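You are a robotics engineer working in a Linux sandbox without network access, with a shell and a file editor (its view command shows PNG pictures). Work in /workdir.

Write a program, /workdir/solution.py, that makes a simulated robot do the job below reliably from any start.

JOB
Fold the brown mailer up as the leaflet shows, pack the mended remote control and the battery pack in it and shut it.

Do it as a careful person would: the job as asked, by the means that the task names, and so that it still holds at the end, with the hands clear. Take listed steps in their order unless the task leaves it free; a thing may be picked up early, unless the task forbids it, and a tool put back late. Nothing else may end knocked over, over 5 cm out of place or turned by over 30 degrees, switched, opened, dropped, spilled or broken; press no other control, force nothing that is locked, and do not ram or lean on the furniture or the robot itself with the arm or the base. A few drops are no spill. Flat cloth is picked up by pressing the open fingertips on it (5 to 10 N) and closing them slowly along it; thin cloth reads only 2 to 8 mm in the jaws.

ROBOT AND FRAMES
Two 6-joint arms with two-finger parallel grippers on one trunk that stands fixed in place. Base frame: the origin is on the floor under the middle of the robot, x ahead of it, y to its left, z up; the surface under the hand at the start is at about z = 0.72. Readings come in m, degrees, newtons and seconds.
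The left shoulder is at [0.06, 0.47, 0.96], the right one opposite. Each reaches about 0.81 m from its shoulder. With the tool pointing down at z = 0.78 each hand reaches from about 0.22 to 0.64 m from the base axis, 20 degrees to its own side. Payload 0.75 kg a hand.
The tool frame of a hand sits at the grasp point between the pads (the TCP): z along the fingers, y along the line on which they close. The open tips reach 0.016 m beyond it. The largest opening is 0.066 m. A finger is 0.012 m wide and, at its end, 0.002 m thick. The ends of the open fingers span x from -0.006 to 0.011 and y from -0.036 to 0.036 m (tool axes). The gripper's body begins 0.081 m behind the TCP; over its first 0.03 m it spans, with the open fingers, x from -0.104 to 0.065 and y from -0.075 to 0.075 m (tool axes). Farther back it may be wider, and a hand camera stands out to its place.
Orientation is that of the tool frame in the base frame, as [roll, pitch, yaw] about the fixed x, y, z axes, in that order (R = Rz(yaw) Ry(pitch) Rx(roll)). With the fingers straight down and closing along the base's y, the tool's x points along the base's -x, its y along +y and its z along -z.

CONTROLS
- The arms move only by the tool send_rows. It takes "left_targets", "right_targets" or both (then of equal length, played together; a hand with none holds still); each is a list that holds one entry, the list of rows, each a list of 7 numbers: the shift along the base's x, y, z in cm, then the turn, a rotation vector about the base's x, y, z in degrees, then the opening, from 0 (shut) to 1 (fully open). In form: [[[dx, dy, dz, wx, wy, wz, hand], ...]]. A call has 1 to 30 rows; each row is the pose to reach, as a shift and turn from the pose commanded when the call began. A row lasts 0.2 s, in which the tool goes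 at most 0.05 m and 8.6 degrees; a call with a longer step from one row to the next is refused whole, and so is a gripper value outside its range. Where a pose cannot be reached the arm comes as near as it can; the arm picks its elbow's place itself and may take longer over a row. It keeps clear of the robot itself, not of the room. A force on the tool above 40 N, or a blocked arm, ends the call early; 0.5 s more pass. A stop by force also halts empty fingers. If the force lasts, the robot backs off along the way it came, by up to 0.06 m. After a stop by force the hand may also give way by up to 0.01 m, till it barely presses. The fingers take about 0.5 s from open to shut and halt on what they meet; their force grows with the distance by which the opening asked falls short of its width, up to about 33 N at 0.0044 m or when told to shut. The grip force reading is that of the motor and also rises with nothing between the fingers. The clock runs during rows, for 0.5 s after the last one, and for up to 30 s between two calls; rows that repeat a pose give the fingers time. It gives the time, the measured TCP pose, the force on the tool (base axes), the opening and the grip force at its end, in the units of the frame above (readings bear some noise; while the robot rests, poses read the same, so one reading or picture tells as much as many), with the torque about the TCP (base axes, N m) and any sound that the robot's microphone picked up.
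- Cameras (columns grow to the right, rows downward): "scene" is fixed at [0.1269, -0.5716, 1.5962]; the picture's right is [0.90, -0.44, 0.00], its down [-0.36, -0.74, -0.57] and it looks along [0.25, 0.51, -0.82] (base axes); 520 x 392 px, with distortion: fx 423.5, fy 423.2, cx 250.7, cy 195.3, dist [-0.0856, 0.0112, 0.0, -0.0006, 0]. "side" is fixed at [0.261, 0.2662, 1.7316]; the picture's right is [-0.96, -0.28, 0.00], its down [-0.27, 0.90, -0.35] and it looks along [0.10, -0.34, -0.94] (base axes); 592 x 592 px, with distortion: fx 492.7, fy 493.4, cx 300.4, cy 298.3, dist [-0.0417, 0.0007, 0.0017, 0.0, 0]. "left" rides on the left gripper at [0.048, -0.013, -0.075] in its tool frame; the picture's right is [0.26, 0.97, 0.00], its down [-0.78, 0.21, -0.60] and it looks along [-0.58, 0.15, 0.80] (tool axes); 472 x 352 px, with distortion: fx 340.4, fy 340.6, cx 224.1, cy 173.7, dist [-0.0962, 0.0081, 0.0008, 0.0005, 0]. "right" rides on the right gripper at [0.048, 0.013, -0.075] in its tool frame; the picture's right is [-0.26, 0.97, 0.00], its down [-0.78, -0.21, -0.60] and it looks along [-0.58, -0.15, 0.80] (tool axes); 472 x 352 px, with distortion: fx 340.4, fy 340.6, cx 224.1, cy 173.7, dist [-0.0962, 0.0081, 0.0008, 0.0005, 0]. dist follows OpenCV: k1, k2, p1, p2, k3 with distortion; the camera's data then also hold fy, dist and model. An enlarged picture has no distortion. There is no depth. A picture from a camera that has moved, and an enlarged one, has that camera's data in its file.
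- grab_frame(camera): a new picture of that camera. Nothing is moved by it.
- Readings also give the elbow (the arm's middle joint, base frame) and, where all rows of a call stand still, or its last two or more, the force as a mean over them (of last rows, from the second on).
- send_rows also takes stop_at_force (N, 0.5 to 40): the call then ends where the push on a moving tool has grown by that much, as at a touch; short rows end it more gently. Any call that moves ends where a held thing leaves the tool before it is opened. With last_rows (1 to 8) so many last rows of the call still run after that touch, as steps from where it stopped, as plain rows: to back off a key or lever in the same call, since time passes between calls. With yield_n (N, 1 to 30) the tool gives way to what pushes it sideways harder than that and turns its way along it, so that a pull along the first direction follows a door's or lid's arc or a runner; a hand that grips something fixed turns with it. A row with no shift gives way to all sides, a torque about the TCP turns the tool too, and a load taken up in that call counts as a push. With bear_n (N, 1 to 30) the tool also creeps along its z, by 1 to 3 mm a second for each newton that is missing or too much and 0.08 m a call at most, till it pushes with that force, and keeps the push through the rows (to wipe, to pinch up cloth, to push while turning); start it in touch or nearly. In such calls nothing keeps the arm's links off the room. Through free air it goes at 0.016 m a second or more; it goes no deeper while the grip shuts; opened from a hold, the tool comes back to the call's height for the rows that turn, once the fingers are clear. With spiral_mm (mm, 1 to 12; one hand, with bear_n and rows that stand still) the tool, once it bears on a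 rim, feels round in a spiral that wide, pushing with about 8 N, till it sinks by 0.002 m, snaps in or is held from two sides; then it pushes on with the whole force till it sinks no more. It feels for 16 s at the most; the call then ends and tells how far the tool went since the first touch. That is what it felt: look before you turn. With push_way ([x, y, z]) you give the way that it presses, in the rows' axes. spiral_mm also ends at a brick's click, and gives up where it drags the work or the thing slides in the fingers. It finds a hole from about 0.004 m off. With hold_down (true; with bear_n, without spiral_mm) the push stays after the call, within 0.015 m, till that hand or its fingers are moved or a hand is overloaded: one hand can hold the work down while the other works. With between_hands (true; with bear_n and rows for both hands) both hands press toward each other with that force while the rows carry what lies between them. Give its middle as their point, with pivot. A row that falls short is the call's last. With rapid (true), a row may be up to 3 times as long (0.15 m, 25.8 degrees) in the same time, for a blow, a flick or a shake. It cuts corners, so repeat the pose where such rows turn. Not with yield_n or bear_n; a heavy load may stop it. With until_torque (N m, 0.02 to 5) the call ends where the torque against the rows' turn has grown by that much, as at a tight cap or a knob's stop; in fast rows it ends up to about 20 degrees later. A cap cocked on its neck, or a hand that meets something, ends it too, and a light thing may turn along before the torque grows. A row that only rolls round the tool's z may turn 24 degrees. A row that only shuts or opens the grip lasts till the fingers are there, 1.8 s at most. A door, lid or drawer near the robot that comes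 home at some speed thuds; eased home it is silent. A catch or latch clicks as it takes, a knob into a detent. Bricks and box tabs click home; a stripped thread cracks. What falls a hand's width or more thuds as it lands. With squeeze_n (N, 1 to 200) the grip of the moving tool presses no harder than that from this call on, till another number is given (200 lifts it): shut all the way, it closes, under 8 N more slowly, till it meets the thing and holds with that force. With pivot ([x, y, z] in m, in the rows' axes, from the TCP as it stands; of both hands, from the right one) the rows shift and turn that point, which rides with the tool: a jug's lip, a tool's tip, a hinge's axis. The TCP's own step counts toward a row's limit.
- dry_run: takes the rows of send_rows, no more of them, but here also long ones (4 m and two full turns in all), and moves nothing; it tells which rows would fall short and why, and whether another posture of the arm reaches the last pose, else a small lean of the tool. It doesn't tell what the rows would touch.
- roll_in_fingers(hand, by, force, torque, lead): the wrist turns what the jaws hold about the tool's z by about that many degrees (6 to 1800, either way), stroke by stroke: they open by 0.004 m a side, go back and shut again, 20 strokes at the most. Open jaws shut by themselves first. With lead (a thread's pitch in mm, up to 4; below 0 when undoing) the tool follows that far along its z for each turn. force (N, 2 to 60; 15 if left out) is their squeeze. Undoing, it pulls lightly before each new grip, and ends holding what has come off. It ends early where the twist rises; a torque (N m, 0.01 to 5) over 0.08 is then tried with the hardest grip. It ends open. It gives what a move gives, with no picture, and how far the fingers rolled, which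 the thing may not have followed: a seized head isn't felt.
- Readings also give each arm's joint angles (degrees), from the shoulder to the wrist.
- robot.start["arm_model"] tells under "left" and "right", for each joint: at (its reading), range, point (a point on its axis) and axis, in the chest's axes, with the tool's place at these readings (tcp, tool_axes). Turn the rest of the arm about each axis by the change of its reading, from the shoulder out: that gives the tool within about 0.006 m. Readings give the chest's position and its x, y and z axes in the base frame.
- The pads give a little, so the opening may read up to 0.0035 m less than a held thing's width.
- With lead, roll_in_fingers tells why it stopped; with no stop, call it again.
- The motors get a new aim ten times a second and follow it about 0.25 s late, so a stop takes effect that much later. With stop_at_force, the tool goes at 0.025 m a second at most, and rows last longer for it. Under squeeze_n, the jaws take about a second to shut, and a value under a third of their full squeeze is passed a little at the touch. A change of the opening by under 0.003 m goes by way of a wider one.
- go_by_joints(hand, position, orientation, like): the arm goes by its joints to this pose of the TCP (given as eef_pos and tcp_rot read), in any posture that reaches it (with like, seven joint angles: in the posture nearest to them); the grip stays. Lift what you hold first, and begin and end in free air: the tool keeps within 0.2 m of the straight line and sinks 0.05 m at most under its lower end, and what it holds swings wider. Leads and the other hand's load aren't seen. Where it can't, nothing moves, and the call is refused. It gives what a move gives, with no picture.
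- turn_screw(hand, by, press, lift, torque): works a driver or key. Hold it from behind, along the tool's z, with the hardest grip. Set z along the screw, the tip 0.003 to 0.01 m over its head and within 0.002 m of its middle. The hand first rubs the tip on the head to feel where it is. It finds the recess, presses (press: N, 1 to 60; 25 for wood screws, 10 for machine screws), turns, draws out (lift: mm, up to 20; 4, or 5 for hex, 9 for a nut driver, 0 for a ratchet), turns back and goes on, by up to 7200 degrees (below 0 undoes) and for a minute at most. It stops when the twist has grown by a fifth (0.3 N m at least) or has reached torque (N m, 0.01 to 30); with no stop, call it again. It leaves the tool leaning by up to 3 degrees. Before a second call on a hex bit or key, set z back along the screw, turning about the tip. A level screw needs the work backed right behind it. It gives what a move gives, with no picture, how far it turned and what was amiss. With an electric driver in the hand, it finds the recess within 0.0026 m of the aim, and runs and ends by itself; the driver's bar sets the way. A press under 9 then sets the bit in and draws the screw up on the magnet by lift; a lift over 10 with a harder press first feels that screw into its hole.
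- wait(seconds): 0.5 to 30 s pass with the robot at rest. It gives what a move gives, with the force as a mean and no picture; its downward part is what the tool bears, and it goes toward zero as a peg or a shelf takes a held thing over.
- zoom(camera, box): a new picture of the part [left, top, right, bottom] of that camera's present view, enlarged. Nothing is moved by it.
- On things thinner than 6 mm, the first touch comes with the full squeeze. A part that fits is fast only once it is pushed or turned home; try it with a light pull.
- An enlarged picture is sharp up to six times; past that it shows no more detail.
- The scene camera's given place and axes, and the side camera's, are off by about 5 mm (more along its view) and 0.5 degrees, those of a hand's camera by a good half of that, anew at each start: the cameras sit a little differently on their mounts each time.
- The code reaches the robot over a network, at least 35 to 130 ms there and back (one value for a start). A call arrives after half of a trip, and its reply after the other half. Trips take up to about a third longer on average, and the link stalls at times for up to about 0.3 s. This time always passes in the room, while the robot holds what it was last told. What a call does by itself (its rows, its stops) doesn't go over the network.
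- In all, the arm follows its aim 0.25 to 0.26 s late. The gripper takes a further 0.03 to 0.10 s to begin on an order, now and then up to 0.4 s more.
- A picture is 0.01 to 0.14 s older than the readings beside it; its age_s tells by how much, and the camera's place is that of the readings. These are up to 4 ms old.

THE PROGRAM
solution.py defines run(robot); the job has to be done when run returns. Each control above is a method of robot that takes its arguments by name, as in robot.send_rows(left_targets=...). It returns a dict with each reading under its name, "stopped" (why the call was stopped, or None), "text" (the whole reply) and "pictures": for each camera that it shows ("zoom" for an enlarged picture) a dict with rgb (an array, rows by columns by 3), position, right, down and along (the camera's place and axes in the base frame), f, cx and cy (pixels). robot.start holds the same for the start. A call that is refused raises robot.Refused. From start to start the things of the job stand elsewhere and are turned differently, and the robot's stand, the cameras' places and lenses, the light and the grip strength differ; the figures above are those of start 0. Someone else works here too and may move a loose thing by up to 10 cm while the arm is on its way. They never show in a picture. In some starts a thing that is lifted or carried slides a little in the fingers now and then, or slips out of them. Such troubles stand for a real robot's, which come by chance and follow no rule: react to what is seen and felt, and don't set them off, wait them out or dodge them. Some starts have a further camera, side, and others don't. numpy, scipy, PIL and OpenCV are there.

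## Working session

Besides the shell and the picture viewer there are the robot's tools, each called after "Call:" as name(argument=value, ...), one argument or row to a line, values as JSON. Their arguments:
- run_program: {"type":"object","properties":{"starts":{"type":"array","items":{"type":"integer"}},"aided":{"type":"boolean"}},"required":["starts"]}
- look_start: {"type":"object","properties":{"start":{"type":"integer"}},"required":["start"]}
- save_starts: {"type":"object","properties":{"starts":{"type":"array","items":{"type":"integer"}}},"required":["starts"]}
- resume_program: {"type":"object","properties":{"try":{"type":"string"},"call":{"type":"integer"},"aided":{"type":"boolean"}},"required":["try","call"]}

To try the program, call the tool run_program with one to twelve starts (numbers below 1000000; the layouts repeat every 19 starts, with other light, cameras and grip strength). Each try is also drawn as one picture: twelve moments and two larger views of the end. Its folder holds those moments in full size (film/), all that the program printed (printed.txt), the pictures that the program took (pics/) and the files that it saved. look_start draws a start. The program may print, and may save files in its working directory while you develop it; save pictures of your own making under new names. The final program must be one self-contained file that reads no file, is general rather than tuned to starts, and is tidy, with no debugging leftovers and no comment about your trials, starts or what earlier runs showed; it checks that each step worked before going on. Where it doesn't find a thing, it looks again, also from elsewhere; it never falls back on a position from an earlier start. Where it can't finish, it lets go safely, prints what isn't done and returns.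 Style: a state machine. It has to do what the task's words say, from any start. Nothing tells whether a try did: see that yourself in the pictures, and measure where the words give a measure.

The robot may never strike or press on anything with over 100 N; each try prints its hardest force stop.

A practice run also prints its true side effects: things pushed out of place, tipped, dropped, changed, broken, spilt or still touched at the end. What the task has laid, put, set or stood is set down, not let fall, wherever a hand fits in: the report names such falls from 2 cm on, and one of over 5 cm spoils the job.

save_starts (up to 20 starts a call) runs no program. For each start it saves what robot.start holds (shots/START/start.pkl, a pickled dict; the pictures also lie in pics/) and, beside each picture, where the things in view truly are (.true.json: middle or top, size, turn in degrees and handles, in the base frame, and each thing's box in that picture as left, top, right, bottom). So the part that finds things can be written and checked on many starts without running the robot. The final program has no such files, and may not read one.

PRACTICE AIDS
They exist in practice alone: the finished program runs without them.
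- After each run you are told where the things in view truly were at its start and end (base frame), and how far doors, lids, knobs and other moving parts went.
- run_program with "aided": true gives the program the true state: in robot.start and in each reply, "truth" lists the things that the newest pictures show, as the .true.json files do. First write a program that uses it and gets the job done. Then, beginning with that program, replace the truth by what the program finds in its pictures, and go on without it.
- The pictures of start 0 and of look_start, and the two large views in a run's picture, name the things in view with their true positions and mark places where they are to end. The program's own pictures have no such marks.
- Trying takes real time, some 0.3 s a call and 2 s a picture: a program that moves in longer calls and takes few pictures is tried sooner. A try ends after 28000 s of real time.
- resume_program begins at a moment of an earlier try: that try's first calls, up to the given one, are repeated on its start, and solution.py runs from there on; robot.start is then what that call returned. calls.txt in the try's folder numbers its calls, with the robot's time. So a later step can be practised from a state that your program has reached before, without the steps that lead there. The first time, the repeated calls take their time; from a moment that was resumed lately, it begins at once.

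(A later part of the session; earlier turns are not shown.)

```bash
cd /workdir && cat src/b_model.py src/c_move.py
```

```text
# ---------------------------------------------------------------- the mailer
# Millimetres in the mailer's frame: x to its right, y toward the lid, z up from the table.

CARD = 3.0
WALL_Y, EAR_X, SIDE_X, TOP_X, INNER_X, RIM_X = 59.0, 95.0, 98.2, 159.4, 166.1, 224.5
LID_Y, WING_X, FLAP_Y = 120.0, 87.0, 234.0


def mirrored(half):
    return half + [(-x, y) for x, y in half[::-1]]


def mailer_panels():
    """Each panel's parent, a point of its crease, its outward direction and its outline when flat."""
    panels = {
        "base": (None, None, None, mirrored([(SIDE_X, -WALL_Y), (SIDE_X, WALL_Y)])),
        "front": ("base", (0, -WALL_Y), -Y, mirrored(
            [(0.1, -109.5), (5.5, -111), (9.2, -114.5), (10.6, -120), (EAR_X, -120), (EAR_X, -WALL_Y)])),
        "back": ("base", (0, WALL_Y), Y, mirrored([(EAR_X, WALL_Y), (EAR_X, LID_Y)])),
        "lid": ("back", (0, LID_Y), Y, mirrored([(87.5, LID_Y), (87.5, FLAP_Y)])),
        "flap": ("lid", (0, FLAP_Y), Y, mirrored(
            [(82.3, FLAP_Y), (82.3, 267), (80.5, 275), (76, 282), (69, 287), (61, 288.7)]))}
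    ear = [(EAR_X, 61.8), (146, 61.8), (149.3, 65.5), (149.3, 102.3), (125, 115.7), (EAR_X, 118.3)]
    wing = [(87.5, 122.5), (95.5, 124), (104, 128), (113, 135), (121.5, 144.5), (130, 156.5), (138.8, 171),
            (138.8, 209.5), (87.5, 227.5)]
    inner = [(INNER_X, -56.3), (RIM_X, -53.3), (RIM_X, -42.5), (227.5, -40), (227.5, -22), (RIM_X, -19.5)]
    inner += [(x, -y) for x, y in inner[::-1]]
    outer = [(SIDE_X, -60.5), (TOP_X, -60.5), (TOP_X, 60.5), (SIDE_X, 60.5)]
    top = [(TOP_X, -56.5), (INNER_X, -56.5), (INNER_X, 56.5), (TOP_X, 56.5)]
    for s in (1, -1):
        for name, parent, x, outline in (
                ("front ear", "front", EAR_X, [(x, -y) for x, y in ear[::-1]]), ("back ear", "back", EAR_X, ear),
                ("wing", "lid", WING_X, wing), ("outer", "base", SIDE_X, outer),
                ("top", ("outer", s), TOP_X, top), ("inner", ("top", s), INNER_X, inner)):
            panels[name, s] = (parent, (s * x, 0), s * X, [(s * u, v) for u, v in outline[::s]])
    return panels


PANELS = mailer_panels()
NAMES = list(PANELS)
PARENT = [NAMES.index(PANELS[name][0]) if PANELS[name][0] else None for name in NAMES]
HINGE = np.array([[*(PANELS[name][1] or (0, 0)), CARD / 2] for name in NAMES], float)
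CREASE = np.array([Z if name == "base" else np.cross(PANELS[name][2], Z) for name in NAMES])
OUTLINES = [np.array(PANELS[name][3], float) for name in NAMES]
CORNERS = [np.array([[x, y, z] for x, y in outline for z in (0, CARD)]) for outline in OUTLINES]


def carried_by():
    """Which panels (rows) move with which crease (columns); the base's turn counts as the first crease."""
    table = np.eye(len(NAMES), dtype=bool)
    for k in range(1, len(NAMES)):
        table[k] |= table[PARENT[k]]
    return table


def blank_map():
    """The flat blank as a picture of panel numbers, two pixels to the millimetre."""
    picture = np.full((1200, 1200), 255, np.uint8)
    for k, outline in enumerate(OUTLINES):
        cv2.fillPoly(picture, [np.round(outline * 2 + 600).astype(np.int32)], k)
    return picture


def rim_samples(spacing=4.5):
    """Points along the panels' outlines, their outward normals, their panels, and whether the card is cut there."""
    points, normals, owners = [], [], []
    for k, outline in enumerate(OUTLINES):
        sense = np.sign(cv2.contourArea(outline.astype(np.float32), True))
        for a, b in zip(outline, np.roll(outline, -1, axis=0)):
            count = int(np.linalg.norm(b - a) / spacing)
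            points += [[*(a + (b - a) * (i + 0.5) / count), CARD / 2] for i in range(count)]
            normals += [sense * unit([b[1] - a[1], a[0] - b[0], 0]) for _ in range(count)]
            owners += [k] * count
    points, normals, owners = np.array(points), np.array(normals), np.array(owners)
    beyond = np.round((points + 1.5 * normals) * 2 + 600).astype(int)
    joined = [other != 255 and (PARENT[other] == k or PARENT[k] == other)
              for k, other in zip(owners, BLANK[beyond[:, 1], beyond[:, 0]])]
    return points, normals, owners, ~np.array(joined)


CARRIED, BLANK = carried_by(), blank_map()
RIM, RIM_NORMAL, RIM_PANEL, RIM_CUT = rim_samples()


class Place:
    """A place and a turn on the table."""

    def __init__(self, x, y, yaw):
        self.state = np.array([x, y, yaw], float)       # mm and degrees

    @property
    def origin(self):
        return np.array([self.state[0] / 1000, self.state[1] / 1000, TABLE])

    @property
    def axes(self):
        return turn(Z, self.state[2])

    def within(self, point):
        return (np.asarray(point, float) - self.origin) @ self.axes * 1000


class Mailer(Place):
    """Where the mailer lies; its state goes on with the angles of the creases."""

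    def __init__(self, x, y, yaw):
        super().__init__(x, y, yaw)
        self.state = np.r_[self.state, np.zeros(len(NAMES) - 1)]

    def __getitem__(self, crease):
        return self.state[figure(crease)]

    def __setitem__(self, crease, degrees):
        self.state[figure(crease)] = degrees

    def frames(self):
        """For each panel, the turn and the shift (mm) that take it from the flat blank to where it is."""
        turns, shifts = [self.axes], [self.origin * 1000]
        for k in range(1, len(NAMES)):
            bend, R = turn(CREASE[k], self.state[k + 2]), turns[PARENT[k]]
            turns.append(R @ bend)
            shifts.append(shifts[PARENT[k]] + R @ (HINGE[k] - bend @ HINGE[k]))
        return np.array(turns), np.array(shifts)

    def cover(self, views):
        """Card pixels less table pixels under the model."""
        solids = [corners @ R.T + shift for corners, R, shift in zip(CORNERS, *self.frames())]
        return sum(view.poll(view.votes["card"], solids) for view in views)


def figure(crease):
    """Where a crease's angle stands in the mailer's state."""
    return NAMES.index(crease) + 2


class Item(Place):
    """A block-shaped thing to pack; its x runs along its length."""

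    def __init__(self, name, colour, size):
        super().__init__(0, 0, 0)
        self.name, self.colour, self.size = name, colour, size

    def solid(self, margin=0):
        length, width, height = self.size
        corners = [(x * (length / 2 + margin), y * (width / 2 + margin), z)
                   for x in (-1, 1) for y in (-1, 1) for z in (1, height - 1)]
        return [corners @ self.axes.T + self.origin * 1000]

    def cover(self, views):
        """Pixels of its colour within its outline, and of another just outside."""
        return sum(2 * view.poll(view.votes[self.colour], self.solid())
                   - view.poll(view.votes[self.colour], self.solid(8)) for view in views)


# ---------------------------------------------------------------- strokes
# Poses are those of the right hand in the mailer's frame (mm, degrees, newtons).
# "end" is 1 for the back wall and -1 for the front wall.

def vec(*values):
    return np.array(values, float)


def sincos(degrees):
    return np.sin(np.radians(degrees)), np.cos(np.radians(degrees))


def stance(bearing, elevation, roll):
    """Axes of the hand.

    The wrist lies at that bearing (0 to the right, 90 toward the lid) and elevation from the fingertips.
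    With roll 0 the large camera is on top, with roll 90 toward the lid.
    """
    return turn(Z, bearing) @ turn(Y, -elevation) @ turn(X, -roll) @ tool_axes(-X, -Y)


class Stroke(Way):
    """A way given in the mailer's frame for the right hand; the left hand takes its mirror image."""

    def __init__(self, arm, mailer):
        super().__init__(arm)
        self.mailer = mailer

    @property
    def frame(self):
        return self.mailer.axes @ np.diag([-self.arm.side, 1.0, 1.0])

    @property
    def point(self):
        return (self.tip - self.mailer.origin) @ self.frame * 1000

    def world(self, point, axes):
        tip = self.tip if point is None else self.mailer.origin + self.frame @ point / 1000
        return tip, self.R if axes is None else self.frame @ axes @ np.diag([1.0, -self.arm.side, 1.0])

    def move(self, point=None, axes=None, grip=None, push=None, step=25.0, degrees=6.0):
        push = None if push is None else self.frame @ push
        return self.to(*self.world(point, axes), grip, push, step / 1000, degrees)

    def shift(self, x, y, z, **more):
        return self.move(self.point + vec(x, y, z), **more)

    def fly(self, point, axes, grip=None):
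        return self.swing(*self.world(point, axes), grip)

    def ease(self):
        """Stop pushing."""
        return self.move(push=np.zeros(3))


def in_step(*strokes):
    """Let the shorter strokes wait for the longest."""
    count = max(len(stroke.rows) for stroke in strokes)
    for stroke in strokes:
        stroke.stay(count - len(stroke.rows))


def bending(angle, rest, full):
    """The share of its full resistance that a crease puts up at this angle."""
    return np.clip((angle - rest) / max(14, full - rest), 0, 1)


def heel(axes):
    """How far the lower corner of a fingertip lies below its middle."""
    return 5 * abs(axes[2, 0]) * Z


def on_wall(end, angle, x, reach, off):
    """A point that far from the crease of the front or back wall, off its outer side."""
    s, c = sincos(angle)
    return vec(x, end * (WALL_Y + reach * c + off * s), CARD / 2 + reach * s - off * c)


def wall_normal(end, angle):
    s, c = sincos(angle)
    return vec(0, -end * s, c)


def on_side(outer, top, inner, reach, off):
    """A point on the inner side wall, off its outer side."""
    s, c = sincos(np.cumsum([outer, top, inner]))
    lengths = vec(TOP_X - SIDE_X, INNER_X - TOP_X, reach)
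    return vec(SIDE_X + lengths @ c + off * s[2], 0, CARD / 2 + lengths @ s - off * c[2])


def on_lid(back, lid, x, along, flap=0, beyond=0, off=0):
    """A point along the lid, or beyond it on the tuck flap, off the outer side."""
    s, c = sincos(np.cumsum([back, lid, flap]))
    lengths = vec(LID_Y - WALL_Y, along, beyond)
    return vec(x, WALL_Y + lengths @ c + off * s[2], CARD / 2 + lengths @ s - off * c[2])


class Pinch:
    """One finger presses the flat card down; the other takes the rim beyond a crease and lifts it."""

    def __init__(self, anchor, bearing, axes, hinge, crease, askew=False):
        self.anchor, self.across, self.axes = anchor, turn(Z, bearing) @ Y, axes
        self.hinge, self.crease, self.askew = vec(*hinge, CARD / 2), crease, askew

    def pose(self, tilt, angle, width):
        lean = turn(np.cross(Z, self.across), tilt)
        across, axes = lean @ self.across, lean @ self.axes
        rim = self.anchor - across * (width + 3) + self.askew * 5 * np.cross(self.across, Z)
        lifted = self.hinge + turn(self.crease, angle) @ (rim - self.hinge)
        T = turn(self.crease, angle / 2 if self.askew else angle)
        foot = self.anchor + heel(T @ axes)
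        T = spin(np.cross(unit(T @ (rim - self.anchor)), unit(lifted - (foot if self.askew else self.anchor)))) @ T
        T = turn(T @ Z, self.askew * np.interp(angle, [0, 6, 35, 50], [0, 2, 2, 0.6])) @ T
        closing = np.linalg.norm(rim - self.anchor) - np.linalg.norm(lifted - self.anchor)
        return foot - T @ across * (width + 2 - closing) / 2, T @ axes


SIDE_PINCH = Pinch(vec(154, -4.7, CARD), 33, stance(33, 90, 180), (TOP_X, 0), -Y, askew=True)
BACK_PINCH = Pinch(vec(100.6, 54.05, CARD), 176, stance(-4, 92, 0), (0, WALL_Y), X)
FRONT_PINCH = Pinch(vec(70, -56.5, CARD), 0, stance(0, 80, 0), (0, -WALL_Y), -X)


def lid_fork(angle):
    """Half-open jaws astride the side of the tuck flap, while the back wall stands at this angle."""
    elevation = np.interp(angle, [6, 12, 25, 40, 60, 80, 100, 120, 140, 160], [35, 26, 15, 8, 5, 0, 0, -8, -14, -23])
    axes = turn(X, angle) @ stance(np.interp(angle, [25, 60], [-8, 0]), elevation,
                                   np.interp(angle, [60, 120, 176], [-90, -75, -90]))
    width = np.interp(angle, [6, 14], [40, 28])
    across = axes[:, 1] * np.sign(axes[:, 1] @ wall_normal(1, angle))
    under = on_wall(1, angle, 62, 193, 2 + max(0, 20 * np.tan(np.radians(elevation - 5))))
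    return under + across * width / 2, axes, width / 66


def front_fork(angle):
    """Half-open jaws astride the top of the front wall, the outer finger against it."""
    width = np.interp(angle, [20, 35, 50], [66, 40, 26])
    outside = on_wall(-1, angle, 25, 61, 1.5) + vec(0, 1, -12) if angle < 90 else on_wall(-1, angle, 25, 49, 1.5)
    return outside + Y * width / 2, stance(0, 58, 0), width / 66


def ear_touch(end, angle):
    """Shut fingers against the outside of an ear."""
    (s, c), off = sincos(angle), np.interp(angle, [0, 60, 125, 160], [9, 5, 5, 7])
    knots = [0, 45, 90, 125, 160]
    if end > 0:
        axes = stance(np.interp(angle, knots, [16, 9, 0, -8, -10]), np.interp(angle, knots, [40, 44, 47, 47, 47]), -90)
    else:
        axes = stance(np.interp(angle, knots, [-8, -8, 0, 2, 10]), np.interp(angle, knots, [40, 42, 44, 44, 38]),
                      np.interp(angle, [0, 90], [-35, -90]))
    return vec(EAR_X + 43 * c + off * s, end * (WALL_Y - 43 * s + off * c), 13), axes, 0


def wing_touch(back, angle):
    """Shut fingers against the outside of a lid wing; the lid gives way a little."""
    (s, c), off = sincos(angle), np.interp(angle, [0, 60, 125, 160], [8, 5, 5, 7])
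    lid = np.interp(angle, [-10, 20, 60, 100, 140], [0, 8, 5, 0, -2])
    point = on_lid(back, lid, WING_X + 43 * c + off * s, 62, off=off * c - 43 * s)
    return point, stance(np.interp(angle, [0, 60, 145], [26, 10, -8]), 15, -100), 0


def flap_fork(back, angle, lead, width):
    """Narrow jaws astride the side of the tuck flap, rolled ahead of it by lead."""
    return (on_lid(back, 0, 67, 114, angle, 17),
            turn(X, back + angle) @ turn(Z, 21) @ turn(X, lead) @ stance(0, 0, -90), width / 66)


def lid_span(back, lid, flap, heading=None):
    """One finger on the outside of the lid; the other on the tuck flap, or wide open along a heading."""
    back = np.interp(lid, [0, 15], [back, 89])
    on_top = on_lid(back, lid, 40, 80, off=2.5)
    span = on_lid(back, lid, 40, 114, flap, 25, 2.5) - on_top if heading is None else turn(X, heading) @ Y * 66
    axes = turn(X, np.degrees(np.arctan2(-span[2], -span[1]))) @ stance(0, np.interp(lid, [0, 40], [25, 38]), 180)
    return on_top + span / 2, axes, min(np.linalg.norm(span) / 66, 1)


# Shut fingers under the inner side wall: x, z, and the push along x and z.
SIDE_RAISE = [(220, 5, -1, 0), (209, 19, -2.5, 1), (194, 35, -2.5, 1), (169, 55, -2.5, 1), (153, 72, -2, 0.7),
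              (126, 84, -1.6, 0), (97, 88, -1.6, -0.3), (78, 86.5, -1.5, -1), (64, 81, -1.2, -2), (56, 70, -1, -2.6)]

# The side wall rolled down between the jaws: its three creases, the inner finger's reach along the inner wall,
# the hand's elevation, the x of the outer finger, and the push along x and z.
SIDE_ROLL = np.array([
    (48, 42, 3, 33, 72, 200, -0.5, 0), (68, 48, 3, 33, 72, 200, -1.2, -0.3), (84, 58, 4, 33, 72, 200, -1.6, -1),
    (88, 70, 5, 33, 72, 200, -1.6, -2), (89, 81, 8, 33, 72, 200, -1.2, -3), (90, 90, 11, 35, 72, 115, -1, -3),
    (90, 97, 20, 42, 78, 104, -2, -4), (90, 98, 38, 48, 87, 101, -2, -4), (90, 98, 58, 50, 95, 100.2, -2, -3),
    (90, 88, 83, 50, 92.5, 100, -2, -1), (90, 78, 102, 50, 89, 99.7, -2, -1)])


def side_roll(stage):
    """Pose, grip and push at a stage of SIDE_ROLL."""
    *creases, reach, elevation, outer_x, push_x, push_z = (
        np.interp(stage, np.arange(len(SIDE_ROLL)), column) for column in SIDE_ROLL.T)
    finger = on_side(*creases, reach, np.interp(sum(creases), [100, 180, 270], [3.5, 2.5, 1.5])) - 6 * Y
    s, c = sincos(elevation)
    width, lean = min(66, (outer_x - finger[0]) / s), np.interp(finger[0], [90, 130], [8, 4])
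    axes = turn(X, lean) @ stance(lean - 8, elevation, np.interp(finger[0], [110, 180], [-90, -78]))
    return finger + vec(s, 0, -c) * width / 2, axes, width / 66, vec(push_x, 0, push_z)
```

```bash
cd /workdir && cat src/d_see.py
```

```text
# ---------------------------------------------------------------- seeing
# Lengths are millimetres in the base frame here.

CALIBRATION_SPREAD = np.r_[0.03, 0.015, 0.015, 0.06, 0.03, 0.06, [0.003] * 3, [0.007] * 3, [0.003] * 3, [0.005] * 3]
FINGER = np.array([(x, y, z) for z, xs, ys in ((18, (-7, 12), (-1.5, 5)), (-45, (-30, 32), (3, 40)))
                   for x in xs for y in ys], float)


def sample(image, points):
    points = points.astype(np.float32)
    return cv2.remap(image, points[..., 0], points[..., 1], cv2.INTER_LINEAR)


class View:
    """One picture: which pixels show card and which the bare table, and where its camera was."""

    def __init__(self, picture, arm=None):
        self.arm, self.slip = arm, np.zeros(6)
        self.focal = np.array([picture["f"], picture.get("fy", picture["f"])])
        self.centre = np.array([picture["cx"], picture["cy"]])
        u, _, v = np.linalg.svd(np.column_stack([picture["right"], picture["down"], picture["along"]]))
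        self.eye = u @ v, np.array(picture["position"], float)
        if arm:
            self.q = arm.q.copy()
            self.eye = arm.axes.T @ self.eye[0], arm.axes.T @ (self.eye[1] - arm.tcp) - TIP
        self.locate()
        lens = np.array([[self.focal[0], 0, self.centre[0]], [0, self.focal[1], self.centre[1]], [0, 0, 1]])
        self.rgb = cv2.undistort(picture["rgb"], lens, np.array(picture.get("dist", [0] * 5), float))
        self.classify()

    def locate(self):
        axes, place = self.eye
        if self.arm:
            tip, R = self.arm.pose(self.q)
            axes, place = R @ axes @ spin(self.arm.mount[3:]), tip + R @ (place + self.arm.mount[:3])
        self.axes, self.place = spin(self.slip[3:]) @ axes, place * 1000 + self.slip[:3]

    def project(self, points):
        seen = (points - self.place) @ self.axes
        return self.centre + self.focal * seen[..., :2] / np.maximum(seen[..., 2:], 15)

    def rays(self, pixels):
        """Directions through pixels, of depth one."""
        flat = (np.asarray(pixels, float) - self.centre) / self.focal
        return np.concatenate([flat, np.ones_like(flat[..., :1])], -1) @ self.axes.T

    def classify(self):
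        colour = cv2.GaussianBlur(self.rgb.astype(np.float32), (0, 0), 0.6) + 4
        red, green, blue = np.moveaxis(np.log(colour), 2, 0)
        free = np.pad(np.ones(np.subtract(red.shape, 4), np.uint8), 2)
        if self.arm:
            for side in (1, -1):
                finger = (FINGER + Y * self.arm.opening * 500) * [1, side, 1] / 1000 - TIP - self.eye[1]
                seen = finger @ self.eye[0]
                corners = self.centre + self.focal * seen[:, :2] / np.maximum(seen[:, 2:], 0.005)
                cv2.fillConvexPoly(free, cv2.convexHull(corners.astype(np.int32)), 0)
        self.free, light, warmth = free > 0, colour[..., 1], red - (green + blue) / 2
        bright = self.free & (light > 0.55 * np.percentile(light[self.free], 90))
        warmth -= np.percentile(warmth[bright], 10)
        bare = bright & (warmth < 0.12)
        self.light = light / np.median(light[bare])
        yellow = self.free & (green - blue - np.median((green - blue)[bare]) > 0.3 + 1.3 * (red - green))
        dark = self.free & (warmth < 0.22) & (self.light < 0.36)
        self.card = (self.free & ~yellow & (warmth > 0.22) & (self.light > 0.08)).astype(np.float32)
        self.table = (self.free & (warmth < 0.22) & ~dark).astype(np.float32)
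        self.warmth = np.clip(warmth, 0, 0.42)
        self.slope = np.dstack([cv2.Sobel(green, -1, 1, 0), cv2.Sobel(green, -1, 0, 1)]) / 8
        self.votes = {"card": self.card - self.table}
        for name, mask in (("yellow", yellow), ("dark", dark)):
            closed = cv2.morphologyEx(mask.astype(np.float32), cv2.MORPH_CLOSE, np.ones((5, 5)))
            self.votes[name] = (2 * closed - 1) * self.free

    def poll(self, votes, solids):
        """Sum of the votes that these convex solids cover."""
        mask = np.zeros(votes.shape, np.uint8)
        for corners in solids:
            cv2.fillConvexPoly(mask, cv2.convexHull((self.project(corners) * 16).astype(np.int32)), 1, cv2.LINE_8, 4)
        return cv2.mean(votes, mask)[0] * cv2.countNonZero(mask)

    def depth(self, frames, pixels):
        """Depth of the mailer along the rays through these pixels; infinite where they miss it."""
        turns, shifts = frames
        start = np.einsum("ki,kij->kj", self.place - shifts, turns)[:, None]
        rays = self.rays(pixels) @ turns
        nearest = np.full(len(pixels), np.inf)
        for face in (0, CARD):
            depth = (face - start[..., 2]) / (rays[..., 2] + 1e-12)
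            spot = np.clip((start + rays * depth[..., None])[..., :2] * 2 + 600.5, 0, 1199).astype(int)
            hit = (BLANK[spot[..., 1], spot[..., 0]] == np.arange(len(NAMES))[:, None]) & (depth > 0)
            nearest = np.minimum(nearest, np.where(hit, depth, np.inf).min(0))
        return nearest

    def contours(self, frames, chosen=slice(None)):
        """The rim points in sight: places, panels, pixels, normals, and whether the table lies behind them."""
        panel, cut = RIM_PANEL[chosen], RIM_CUT[chosen]
        turns = frames[0][panel]
        middle = np.einsum("nij,nj->ni", turns, RIM[chosen]) + frames[1][panel]
        outward, up = np.einsum("nij,nj->ni", turns, RIM_NORMAL[chosen]), turns[:, :, 2]
        sight = self.place - middle
        facing, cut_shows = (up * sight).sum(1), (outward * sight).sum(1) > 0
        edge = middle + up * (np.sign(facing) * np.where(cut_shows, -CARD / 2, CARD / 2))[:, None]
        pixels = self.project(edge)
        along = self.project(edge + np.cross(up, outward)) - pixels
        length = np.linalg.norm(along, axis=1) + 1e-9
        normals = along[:, ::-1] * [1, -1] / length[:, None]
        normals *= np.sign(((self.project(edge + outward) - pixels) * normals).sum(1))[:, None]
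        depth = -sight @ self.axes[:, 2]
        shown = (depth > 30) & (sample(self.free.astype(np.float32), pixels[None])[0] > 0.9)
        shown &= (self.depth(frames, pixels) > depth - 7) & (length * depth > 0.3 * self.focal[0])
        behind = self.depth(frames, pixels + 2.5 * normals)
        clear = np.isinf(behind)
        shown &= clear | (cut & (behind > depth + 12))
        edge = np.where((cut_shows & ~clear)[:, None], middle, edge)[shown]
        return edge, panel[shown], self.project(edge), normals[shown], clear[shown]

    def strength(self, pixels, normals, clear, offsets):
        """How much like the mailer's rim the picture looks at these offsets from the points."""
        line = pixels[:, None] + normals[:, None] * offsets[None, :, None]
        step = normals[:, None]
        inside = sample(self.card, line - 2.5 * step)
        against_table = (sample(self.warmth, line - step) - sample(self.warmth, line + step)) / 0.25
        against_card = sum(weight * np.abs((sample(self.slope, line + shift * step) * step).sum(2))
                           for shift, weight in ((-1.2, 0.3), (0, 0.4), (1.2, 0.3))) / 0.08
        return inside * np.where(clear[:, None], against_table * sample(self.table, line + 2.5 * step),
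                                 against_card * sample(self.card, line + 3 * step))

    def matches(self, frames, reach):
        """Rim points with the pixels where they are seen, their normals and their weights."""
        points, panel, pixels, normals, clear = self.contours(frames)
        if not len(points):
            return points, panel, pixels, normals, np.zeros(0)
        offsets = np.arange(-reach - 1, reach + 1.1, 0.5)
        strength = self.strength(pixels, normals, clear, offsets)
        best = (strength * np.exp(-0.5 * (offsets / reach) ** 2)).argmax(1).clip(1, len(offsets) - 2)
        before, peak, after = (strength[np.arange(len(best)), best + k] for k in (-1, 0, 1))
        found = offsets[best] + 0.25 * np.clip((before - after) / np.minimum(before - 2 * peak + after, -1e-6), -1, 1)
        weights = (peak > 0.45) * np.where(clear, 1.0, 0.3)
        return points, panel, pixels + normals * found[:, None], normals, weights

    def calibration_slopes(self):
        """How the camera shifts and turns with each figure of its arm's calibration."""
        axes, place, columns = self.axes, self.place, []
        for figures in (self.arm.offsets, self.arm.stand, self.arm.mount):
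            for k in range(6):
                figures[k] += 1e-5
                self.locate()
                columns.append(np.r_[self.place - place, log_turn(self.axes @ axes.T)] / 1e-5)
                figures[k] -= 1e-5
        self.locate()
        return np.array(columns).T


def fit(mailer, views, spread, slip, reaches, arms=()):
    """Bring the model's rims onto those in the pictures.

    spread tells how far the mailer's state may be off, slip how far each camera may be (mm, radians).
    The given arms are calibrated on the way. Returns the uncertainty left in the state.
    """
    start, count = mailer.state.copy(), len(mailer.state)
    first_view = count + 18 * len(arms)
    prior = np.r_[spread, np.tile(CALIBRATION_SPREAD, len(arms)), np.tile(np.repeat(slip, 3), len(views))] ** -2.0
    for reach in reaches:
        found = [view.matches(mailer.frames(), reach) for view in views]
        frames, scale = mailer.frames(), max(0.8, reach / 3)
        away = np.concatenate([mailer.state - start, *[np.r_[a.offsets, a.stand, a.mount] for a in arms],
                               *[view.slip for view in views]])
        axes = np.einsum("kij,kj->ki", frames[0], CREASE)
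        hinges = np.einsum("kij,kj->ki", frames[0], HINGE) + frames[1]
        rows, errors, weights = [], [], []
        for number, (view, (points, panel, targets, normals, weight)) in enumerate(zip(views, found)):
            pixels = view.project(points)
            pull = np.stack([((view.project(points + 0.1 * axis) - pixels) * normals).sum(1) / 0.1
                             for axis in (X, Y, Z)], 1)
            camera = -np.hstack([pull, np.cross(points - view.place, pull)])
            slopes = np.zeros((len(points), len(prior)))
            slopes[:, :2] = pull[:, :2]
            swing = np.cross(axes, points[:, None] - hinges)
            slopes[:, 2:count] = np.radians((swing * pull[:, None]).sum(2)) * CARRIED[panel]
            slopes[:, first_view + 6 * number:][:, :6] = camera
            if view.arm in arms:
                slopes[:, count + 18 * arms.index(view.arm):][:, :18] = camera @ view.calibration_slopes()
            rows.append(slopes)
            errors.append(((targets - pixels) * normals).sum(1))
            weights.append(weight)
        slopes, errors, weights = np.vstack(rows), np.concatenate(errors), np.concatenate(weights)
        change = np.zeros(len(prior))
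        for softness in (2.0, 1.3, 1.0):
            left = (errors - slopes @ change) / (scale * softness)
            trust = weights / (1 + left ** 2) ** 2 / (1.5 * scale) ** 2
            normal = slopes.T @ (slopes * trust[:, None]) + np.diag(prior)
            change = np.linalg.solve(normal, slopes.T @ (trust * errors) - prior * away)
        mailer.state += change[:count]
        for arm, figures in zip(arms, change[count:first_view].reshape(-1, 3, 6)):
            arm.offsets, arm.stand, arm.mount = np.array([arm.offsets, arm.stand, arm.mount]) + figures
        for view, figures in zip(views, change[first_view:].reshape(-1, 6)):
            view.slip += figures
            view.locate()
    return np.sqrt(np.diag(np.linalg.inv(normal)))[:count]


def climb(thing, views, figures, steps):
    """Shift the given figures of the state, in ever finer steps, for as long as the model covers the thing better."""
    best = thing.cover(views)
    for step in steps:
        better = True
        while better:
            better = False
            for k in figures:
                for change in (step, -step) if k < 2 else (step / 2, -step / 2):
                    thing.state[k] += change
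                    score = thing.cover(views)
                    if score > best + 1:
                        best, better = score, True
                        break
                    thing.state[k] -= change
    return best


def search(thing, views, places, yaws):
    """Find a thing near the best of these places and turns."""
    tried = []
    for place in places:
        for yaw in yaws:
            thing.state[:3] = *place, yaw
            tried.append((thing.cover(views), *place, yaw))
    results = []
    for _, *thing.state[:3] in sorted(tried, reverse=True)[:8]:
        results.append((climb(thing, views, (0, 1, 2), (16, 8, 4, 2, 1)), *thing.state[:3]))
    thing.state[:3] = max(results)[1:]


def grid(xs, ys):
    return [(x, y) for x in xs for y in ys]


def measure(mailer, views, creases):
    """Update the mailer's state from pictures; the named creases may stand at any angle."""
    climb(mailer, views, (0, 1, 2), (8, 4, 2))
    spread = np.r_[10, 10, 3, [3] * (len(NAMES) - 1)]
    fit(mailer, views, spread, (0.6, 0.0015), (5, 3, 2, 2))
    return True


def spot(item, views):
    """Find an item in pictures; tell whether it is clearly there."""
    view = views[0]
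    count, _, sizes, middles = cv2.connectedComponentsWithStats((view.votes[item.colour] > 0).astype(np.uint8))
    rays = view.rays(middles[1:][sizes[1:, cv2.CC_STAT_AREA] > 60])
    places = view.place + rays * ((TABLE * 1000 + item.size[2] - view.place[2]) / rays[:, 2:])
    places = [place[:2] for place, ray in zip(places, rays) if ray[2] < 0 and 180 < place[0] < 650]
    if not places:
        return False
    search(item, views, places, range(0, 180, 15))
    return item.cover(views) > 0.9 * sum(view.poll(np.ones_like(view.card), item.solid()) for view in views) > 0
```

```bash
cd /workdir && cat src/e_hands.py
```

```text
# ---------------------------------------------------------------- what the hands do

BENCH = Place(350, 0, -90)
LOOKOUT = vec(240, -20, 290), stance(0, 88, 0)
SURVEY = [((210, -90, 140), (50, 100, 90)), ((250, 90, 150), (-10, 20, -135)), ((140, -110, 220), (50, 20, 135)),
          ((230, -100, 220), (-20, 30, 90)), ((210, 20, 130), (30, 30, 45)), ((160, 80, 120), (-10, 110, -90)),
          ((130, -100, 220), (-40, 60, -90))]


class Hands:
    """The moves that fold the mailer. Each leaves the hands free and notes the angles that it should have made."""

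    def __init__(self, robot):
        self.robot, self.body = robot, Body(robot)
        self.left, self.right = self.arms = self.body.left, self.body.right
        self.play, self.go = self.body.play, self.body.go
        self.mailer = Mailer(*BENCH.state)

    def way(self, arm):
        return Stroke(arm, self.mailer)

    def other(self, arm):
        return self.left if arm is self.right else self.right

    def picture(self, arm=None):
        """A new picture from a hand's camera, or from the scene camera."""
        camera = arm.name if arm else "scene"
        reply = self.robot.grab_frame(camera=camera)
        self.body.take(reply)
        return View(reply["pictures"][camera], arm)

    def stand_back(self, *arms):
        self.play(*[Stroke(arm, BENCH).fly(*LOOKOUT, 1).stay(2) for arm in arms])
        for arm in arms:
            self.body.regain(arm)

    def look(self, *creases, arm=None):
        """See where the mailer is and how it is folded; the named creases may have changed much."""
        arms = [arm] if arm else self.arms
        self.stand_back(*arms)
        views = [self.picture(arm) for arm in arms]
        if measure(self.mailer, views, creases):
            return
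        views.append(self.picture())
        search(self.mailer, views, grid(range(250, 501, 40), range(-160, 161, 40)), range(-150, -20, 20))
        if not measure(self.mailer, views, NAMES[1:]):
            raise Trouble("the mailer is not seen clearly")

    def survey(self):
        """Find the flat blank, and calibrate both arms by pictures of it from many sides."""
        self.stand_back(*self.arms)
        scene = self.picture()
        search(self.mailer, [scene], grid(range(240, 441, 50), range(-150, 301, 50)), range(-180, 180, 20))
        views = [self.picture(arm) for arm in self.arms]
        for point, angles in SURVEY:
            self.play(*[Stroke(arm, BENCH).fly(vec(*point), stance(*angles)).stay(2) for arm in self.arms])
            views += [self.picture(arm) for arm in self.arms]
        spread = np.r_[15, 15, 2, [0.01] * (len(NAMES) - 1)]
        fit(self.mailer, views, spread, (0.3, 0.001), (45, 35, 25, 15, 8, 4, 2, 2), self.arms)
        return views

    def hold(self, arm, point, axes, press, grip=0, meanwhile=()):
        """Press the mailer down with the fingertips."""
        point = point + heel(axes) + CARD * Z
        self.go(self.way(arm).fly(point + 80 * Z, axes, grip).move(point + 8 * Z), *meanwhile, within=0.003)
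        self.play(self.way(arm).move(point, step=4).move(push=-press * Z))

    def hold_side(self, arm, meanwhile=()):
        self.hold(arm, vec(154, 0, 0), stance(0, 46, 0), 18, 1, meanwhile)

    def lifting(self, arm):
        return self.way(arm).ease().shift(0, 0, 6).shift(20, 0, 80)

    def clamp(self, arm, x, press):
        """Hold the tray by its front wall."""
        point = on_wall(-1, self.mailer["front"] + 2, x, 46, 0)
        self.go(self.way(arm).fly(point + vec(45, 0, 70), stance(0, 58, 0), 0.45).move(point))
        self.play(self.way(arm).move(grip=0).stay(2).move(push=-press * Z), squeeze_n=200)

    def unclamp(self, arm):
        self.play(self.way(arm).ease().shift(0, 0, 1, grip=0.5).stay(2).shift(25, 0, 60).shift(70, 0, 20))

    def slide(self, goal):
        """Drag the mailer to a place and turn, with a fingertip on each side wall."""
        way = goal - self.mailer.state[:3]
        sledge = Place(*self.mailer.state[:3] + Z * way[2] / 2)
        point, axes = vec(128, 10, 4.5), stance(4, 60, 0)
        self.go(*[Stroke(arm, sledge).fly(point + 50 * Z, axes, 0).move(point + 8 * Z) for arm in self.arms],
                within=0.002)
        strokes = [Stroke(arm, sledge).move(point, step=4).move(push=-7 * Z).stay(2) for arm in self.arms]
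        count = int(max(np.linalg.norm(way[:2]) / 10, abs(way[2]) / 3)) + 1
        for _ in range(count):
            sledge.state += way / count
            for stroke in strokes:
                stroke.move(point, axes, push=2.8 * unit(point - stroke.point) - 7 * Z)
            in_step(*strokes)
        self.play(*[stroke.stay(2).ease().shift(0, 0, 5).shift(40, 0, 60) for stroke in strokes])
        self.mailer.state[:3] = goal

    def nip(self, arm, pinch, tilt, press=24, meanwhile=()):
        """Set a pinch on the card and close it; tell the width that it holds."""
        point, axes = pinch.pose(tilt, 0, 66)
        self.go(self.way(arm).fly(point + 40 * Z, axes, 1).move(point + 7 * Z), *meanwhile, within=0.0007)
        self.play(self.way(arm).move(point, step=4).move(push=-press * Z))
        self.play(self.way(arm).move(*pinch.pose(tilt, 0, 62), 60 / 66).stay()
                  .move(*pinch.pose(tilt, 0, 60), 45 / 66).stay(2), squeeze_n=14)
        return arm.opening * 1000

    def unnip(self, arm, pinch, tilt, angle, width):
        point, axes = pinch.pose(tilt, angle, width)
        across = axes[:, 1] * np.sign(axes[:, 1] @ pinch.across)
        stroke = self.way(arm).move(point - across * (33 - arm.opening * 500), axes, 1, -4 * Z).stay().ease()
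        stroke.shift(*(10 * Z - 3 * pinch.across)).shift(*(50 * Z - 10 * pinch.across - 10 * X * pinch.askew))
        self.play(stroke, squeeze_n=200)

    def pinch_up(self, arm, pinch, tilt, top, squeezes):
        """Break a crease of the flat card, so that a finger fits under the panel beyond it."""
        width = self.nip(arm, pinch, tilt)
        if width < 54:
            return self.unnip(arm, pinch, tilt, 0, width)
        for angles, squeeze in zip(((1.5, 3.5, 6, 9, 14, 20, 26), np.linspace(32, top, 4)), squeezes):
            stroke = self.way(arm)
            for angle in angles:
                stroke.move(*pinch.pose(tilt, angle, width), degrees=8)
            self.play(stroke, squeeze_n=squeeze)
        self.unnip(arm, pinch, tilt, top, width)

    def raise_back(self, tilt):
        """The left hand lifts the back a little; the right slips astride the flap and swings lid and back wall up."""
        left, right = self.arms
        point, axes, grip = lid_fork(5.5)
        ready = self.way(right).fly(point + vec(45, 0, 50), axes, grip).move(point + 34 * X)
        width = self.nip(left, BACK_PINCH, tilt, 22, [ready])
        lift = self.way(left)
        for angle in (2, 5, 8, 11):
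            lift.move(*BACK_PINCH.pose(tilt, angle, width))
        under = self.way(right).stay(5).move(point, step=17)
        self.play(lift, under.move(*lid_fork(9), degrees=10).move(*lid_fork(13), degrees=10), squeeze_n=13)
        self.unnip(left, BACK_PINCH, tilt, 11, width)
        self.hold(left, vec(-25, -20, -3), stance(10, 48, -90), 17)
        stroke = self.way(right)
        for angle in range(16, 107, 6):
            stroke.move(*lid_fork(angle), 1.5 * bending(angle, -10, 95) * wall_normal(1, angle), degrees=12)
        for angle in (94, 82, 72, 62, 54, 46):
            stroke.move(*lid_fork(angle), 1.2 * bending(angle, 46, 106) * wall_normal(1, angle), degrees=15)
        self.play(stroke.shift(50, 0, 0, grip=0.6).shift(40, -10, 10))
        self.play(self.lifting(left).shift(130, 0, 20))
        self.mailer["back"], self.mailer["lid"] = 45, 4

    def fold_front(self):
        """Fold the front wall far over and keep it there a while, so that it springs back to upright."""
        left, right = self.arms
        start = max(10, self.mailer["front"])

        def bend(stroke, angles, rest, full):
            for angle in angles:
                s, c = sincos(angle)
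                stroke.move(*front_fork(angle), 5.5 * bending(angle, rest, full) * wall_normal(-1, angle)
                            + 3 * max(0, c) * vec(0, c, -s))
            return stroke

        point, axes, grip = front_fork(start)
        point = np.maximum(point - 6 * Y, vec(-np.inf, -np.inf, 8))
        holder = stance(15, 58, 30)
        self.hold(left, vec(22, 0 if start < 40 else 28, 0), holder, 16, 0,
                  [self.way(right).fly(point + vec(60, 0, 60), axes, grip)])
        self.go(self.way(right).move(point), within=0.0015)
        stroke = self.way(right).move(*front_fork(start), 3 * Y)
        if start < 40:
            bend(stroke, np.linspace(start + 5, 100, 12), start, 45)
            self.play(bend(stroke, (85, 70, 55), 48, 100).move(front_fork(48)[0] - 4 * Y, push=0 * Z))
            aside = vec(18, 28, 5.5)
            self.play(self.way(left).ease().shift(0, 0, 8).move(aside + 8 * Z).stay()
                      .move(aside, step=4).move(push=-15 * Z))
            stroke, start = self.way(right), 48
        self.play(bend(stroke, np.linspace(start, 150, 13), start, 100).move(push=vec(0, 2.9, -9.6)).stay(2))
        self.body.wait(9)
        stroke = bend(self.way(right), np.linspace(144, 90, 6), 88, 150)
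        self.play(stroke.shift(0, -10, 0, push=0 * Z).shift(20, 0, 50).shift(80, 0, 30))
        self.play(self.lifting(left).move(vec(156, 0, 120)))
        self.mailer["front"] = 86

    def fold_back(self):
        """The right hand swings the lid far over; the left presses the back wall down for a while."""
        left, right = self.arms
        start = self.mailer["back"] + 0.6 * self.mailer["lid"]
        point, axes, _ = lid_fork(start)
        point = point - 4 * wall_normal(1, start)
        self.hold_side(left, [self.way(right).fly(vec(220, 100, 190), axes, 0.6)])
        self.go(self.way(right).move(point + 45 * X), within=0.0015)
        swing = self.way(right).move(point, step=15)
        for angle in np.linspace(start + 8, 140, 13):
            swing.move(*lid_fork(angle), 1.55 * bending(angle, start, 95) * wall_normal(1, angle), degrees=15)
        self.play(swing)
        self.play(self.way(left).ease().shift(0, 0, 6).shift(30, 20, 60, grip=0).move(vec(150, 75, 90), stance(28, 50, 0))
                  .move(on_wall(1, 128, 25, 48, 30)).move(on_wall(1, 128, 25, 48, 10)))
        press, swing = self.way(left), self.way(right)
        for angle in np.linspace(130, 152, 5):
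            press.move(on_wall(1, angle, 25, 48, 5.5), push=2.1 * (wall_normal(1, angle) - 2 * Z))
            swing.move(*lid_fork(min(angle + 6, 151)), 0 * Z, degrees=15)
            in_step(press, swing)
        self.play(press.move(push=vec(0, -0.5, -11)).stay(2), swing)
        self.body.wait(9)
        press = self.way(left).move(on_wall(1, 148, 25, 48, 6), push=-5 * Z).move(on_wall(1, 140, 25, 48, 12), push=0 * Z)
        self.play(press.move(on_wall(1, 130, 25, 48, 40)).move(vec(120, 110, 110)).shift(60, -10, 30),
                  self.way(right).stay().move(*lid_fork(146)).move(*lid_fork(140)))
        swing = self.way(right)
        for angle in np.linspace(132, 90, 6):
            swing.move(*lid_fork(angle), 1.3 * bending(angle, 88, 150) * wall_normal(1, angle), degrees=15)
        self.play(swing.shift(50, 0, 0, grip=0.8).shift(70, 0, 0))
        self.mailer["back"], self.mailer["lid"] = 86, 6

    def overbend(self, arm, touch, normal, start, top, force):
        """Push a flap far round with shut fingers, keep it there, and let it come back to a right angle."""
        stroke = self.way(arm)
        for angle in np.linspace(start, top, int((top - start) / 9) + 2):
            stroke.move(*touch(angle), force * bending(angle, start, start) * normal(angle), degrees=15)
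        self.play(stroke)
        self.body.wait(7)
        stroke = self.way(arm)
        for angle in np.linspace(top - 12, 76, 6):
            stroke.move(*touch(angle), force * bending(angle, 86, top) * normal(angle), degrees=15)
        self.play(stroke.shift(35, 0, 15))

    def fold_ear(self, arm, end):
        ear = ("back ear" if end > 0 else "front ear", -arm.side)
        start = np.clip(self.mailer[ear] - 6, -20, 68)
        point, axes, _ = ear_touch(end, start - 10)
        self.go(self.way(arm).fly(point + vec(50, 5 * end, 45), axes, 0).move(point + vec(25, 0, 4)).move(point),
                within=0.002)
        self.overbend(arm, lambda angle: ear_touch(end, angle),
                      lambda angle: vec(*sincos(angle), 0) * [-1, -end, 0], start, 142, 2.1)
        self.mailer[ear] = 86

    def right_front(self, arm):
        """Push the front wall just past upright, so that it rests nearer to it."""
        def astride(angle, width):
            s, c = sincos(angle)
            return on_wall(-1, angle, 25, 49, 1.5) + Y * (width / 2 - max(0, 12 * c / s)), stance(0, 58, 0), width / 66

        start = min(self.mailer["front"], 84)
        point, axes, grip = astride(start - 8, 44)
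        self.go(self.way(arm).fly(point + vec(30, 0, 70), axes, grip).move(point), within=0.002)
        stroke = self.way(arm)
        for angle in np.linspace(start, 95, 6):
            stroke.move(*astride(angle, 30), 2 * Y)
        self.play(stroke.stay(12).move(*astride(75, 36), 0 * Z).shift(25, 0, 60).move(vec(170, -10, 110)))
        self.mailer["front"] = 85

    def right_back(self, arm):
        """Push the back wall just past upright."""
        start = min(self.mailer["back"], 84)
        point, behind = on_wall(1, start - 6, 78, 42, 8), vec(200, 110, 75)
        self.go(self.way(arm).fly(behind, stance(26, 30, -80), 0).move(point + vec(50, 22, 15)).move(point),
                within=0.002)
        stroke = self.way(arm)
        for angle in np.linspace(start, 96, 4):
            stroke.move(on_wall(1, angle, 78, 42, 6), push=-2 * Y)
        self.play(stroke.stay(12).move(point, push=0 * Z).move(point + vec(50, 22, 15)).move(behind))
        self.mailer["back"] = 85

    def raise_side(self, arm):
        """Push a side wall up and over from beneath its rim."""
        x, z = SIDE_RAISE[0][:2]
        self.go(self.way(arm).fly(vec(x + 24, -6, z + 50), stance(-9, 52, 0), 0).move(vec(x + 14, -6, z + 1)))
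        stroke = self.way(arm)
        for x, z, push_x, push_z in SIDE_RAISE:
            stroke.move(vec(x, -6, z), push=vec(push_x, 0, push_z), step=10)
        self.play(stroke)
        self.body.wait(4)
        self.play(self.way(arm).move(vec(72, -6, 88), push=0 * Z).move(vec(110, -6, 96)).move(vec(175, -6, 100)))
        self.mailer["outer", -arm.side] = self.mailer["top", -arm.side] = 50

    def roll_side(self, arm):
        """Roll the inner wall over the ears and down between the jaws, and press its tabs home."""
        point, axes, *_ = side_roll(0)
        self.go(self.way(arm).fly(point + 40 * X, axes, 1))
        for first in (0, 5):
            stroke = self.way(arm)
            for stage in np.linspace(first, first + 5, 21):
                stroke.move(*side_roll(stage), step=14)
            self.play(stroke)
        self.play(self.way(arm).shift(0, 0, -0.5, grip=0).stay(3))
        self.play(self.way(arm).shift(0, 0, -1, push=-9 * Z).stay(4), squeeze_n=7)
        self.play(self.way(arm).shift(-4, 0, 2, grip=0.33, push=0 * Z).stay().shift(-4, 0, 55, grip=0.5).shift(50, 0, 30),
                  squeeze_n=200)
        for crease, angle in (("outer", 90), ("top", 81), ("inner", 98)):
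            self.mailer[crease, -arm.side] = angle

    def fold_flap(self, arm):
        """Take the tuck flap between the fingers and roll it over."""
        back, start = self.mailer["back"] + 0.65 * self.mailer["lid"], self.mailer["flap"]
        point, axes, grip = flap_fork(back, start, 0, 44)
        self.go(self.way(arm).fly(point + 90 * X, axes, grip).move(point))
        stroke = self.way(arm).move(*flap_fork(back, start, 8, 10)).move(*flap_fork(back, start, 24, 10), degrees=8)
        for angle in np.linspace(start + 8, 112, 14):
            stroke.move(*flap_fork(back, angle, 26, 10), degrees=9)
        self.play(stroke)
        stroke = self.way(arm)
        for angle in np.linspace(102, 62, 5):
            stroke.move(*flap_fork(back, angle, 20, 10), degrees=12)
        self.play(stroke.move(*flap_fork(back, 56, 0, 30), degrees=12).shift(70, 0, 0).shift(50, -10, 0))
        self.mailer["flap"] = 56

    def fold_wing(self, arm):
        wing = ("wing", -arm.side)
        back, start = self.mailer["back"] + 0.5 * self.mailer["lid"], np.clip(self.mailer[wing] - 15, -40, 62)
        point, axes, _ = wing_touch(back, start - 7)
        self.go(self.way(arm).fly(point + vec(65, 12, 10), axes, 0).move(point), within=0.002)
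        self.overbend(arm, lambda angle: wing_touch(back, angle), lambda angle: -vec(*sincos(angle), 0), start, 145, 3)
        self.play(self.way(arm).move(vec(210, 0, 160)))
        self.mailer[wing] = 86

    def shut_lid(self):
        """Bring the lid down with one finger while the other curls the flap in behind the front wall."""
        left, right = self.arms
        back, start = self.mailer["back"], min(self.mailer["lid"], 20) - 8
        point, axes, grip = lid_span(back, start, 50)
        self.hold(left, vec(95, 0, 62), stance(0, 50, 0), 15, 1, [self.way(right).fly(point + vec(130, 12, 10), axes, grip)])
        self.go(self.way(right).move(point), within=0.0015)

        def push(lid, share=1.0):
            return share * (3 * wall_normal(1, back + lid) - 1.5 * Z)

        stroke = self.way(right)
        for lid in np.linspace(start + 8, 70, 22):
            flap = np.interp(lid, [0, 15, 45, 56], [56, 62, 104, 113])
            stroke.move(*lid_span(back, lid, flap), push(lid), degrees=8)
        self.play(stroke)
        stroke = self.way(right).move(*lid_span(back, 72, 0, 212), push(72))
        for lid in np.linspace(75, 90, 4):
            stroke.move(*lid_span(back, lid, 0, 205), push(lid, 1 + (lid - 72) / 12))
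        self.play(stroke.stay(2).move(push=-12 * Z).stay(2))
        self.body.wait(8)
        self.play(self.way(right).ease().shift(10, -8, 25).shift(80, 0, 60))
        self.play(self.lifting(left))
        for crease in ("back", "lid", "flap", ("wing", 1), ("wing", -1)):
            self.mailer[crease] = 90

    def let_go(self):
        """Loosen both hands and draw them back the way the fingers point."""
        for arm in self.arms:
            way = Way(arm).to(push=np.zeros(3)).by(0.001 * Z, grip=min(1, arm.opening / FULL_OPENING + 0.25)).stay(2)
            if way.tip[2] < TABLE + 0.27:
                way.by(-0.06 * way.R[:, 2]).by(vec(0, 0.04 * arm.side, 0.04))
            self.play(way, squeeze_n=200)
```

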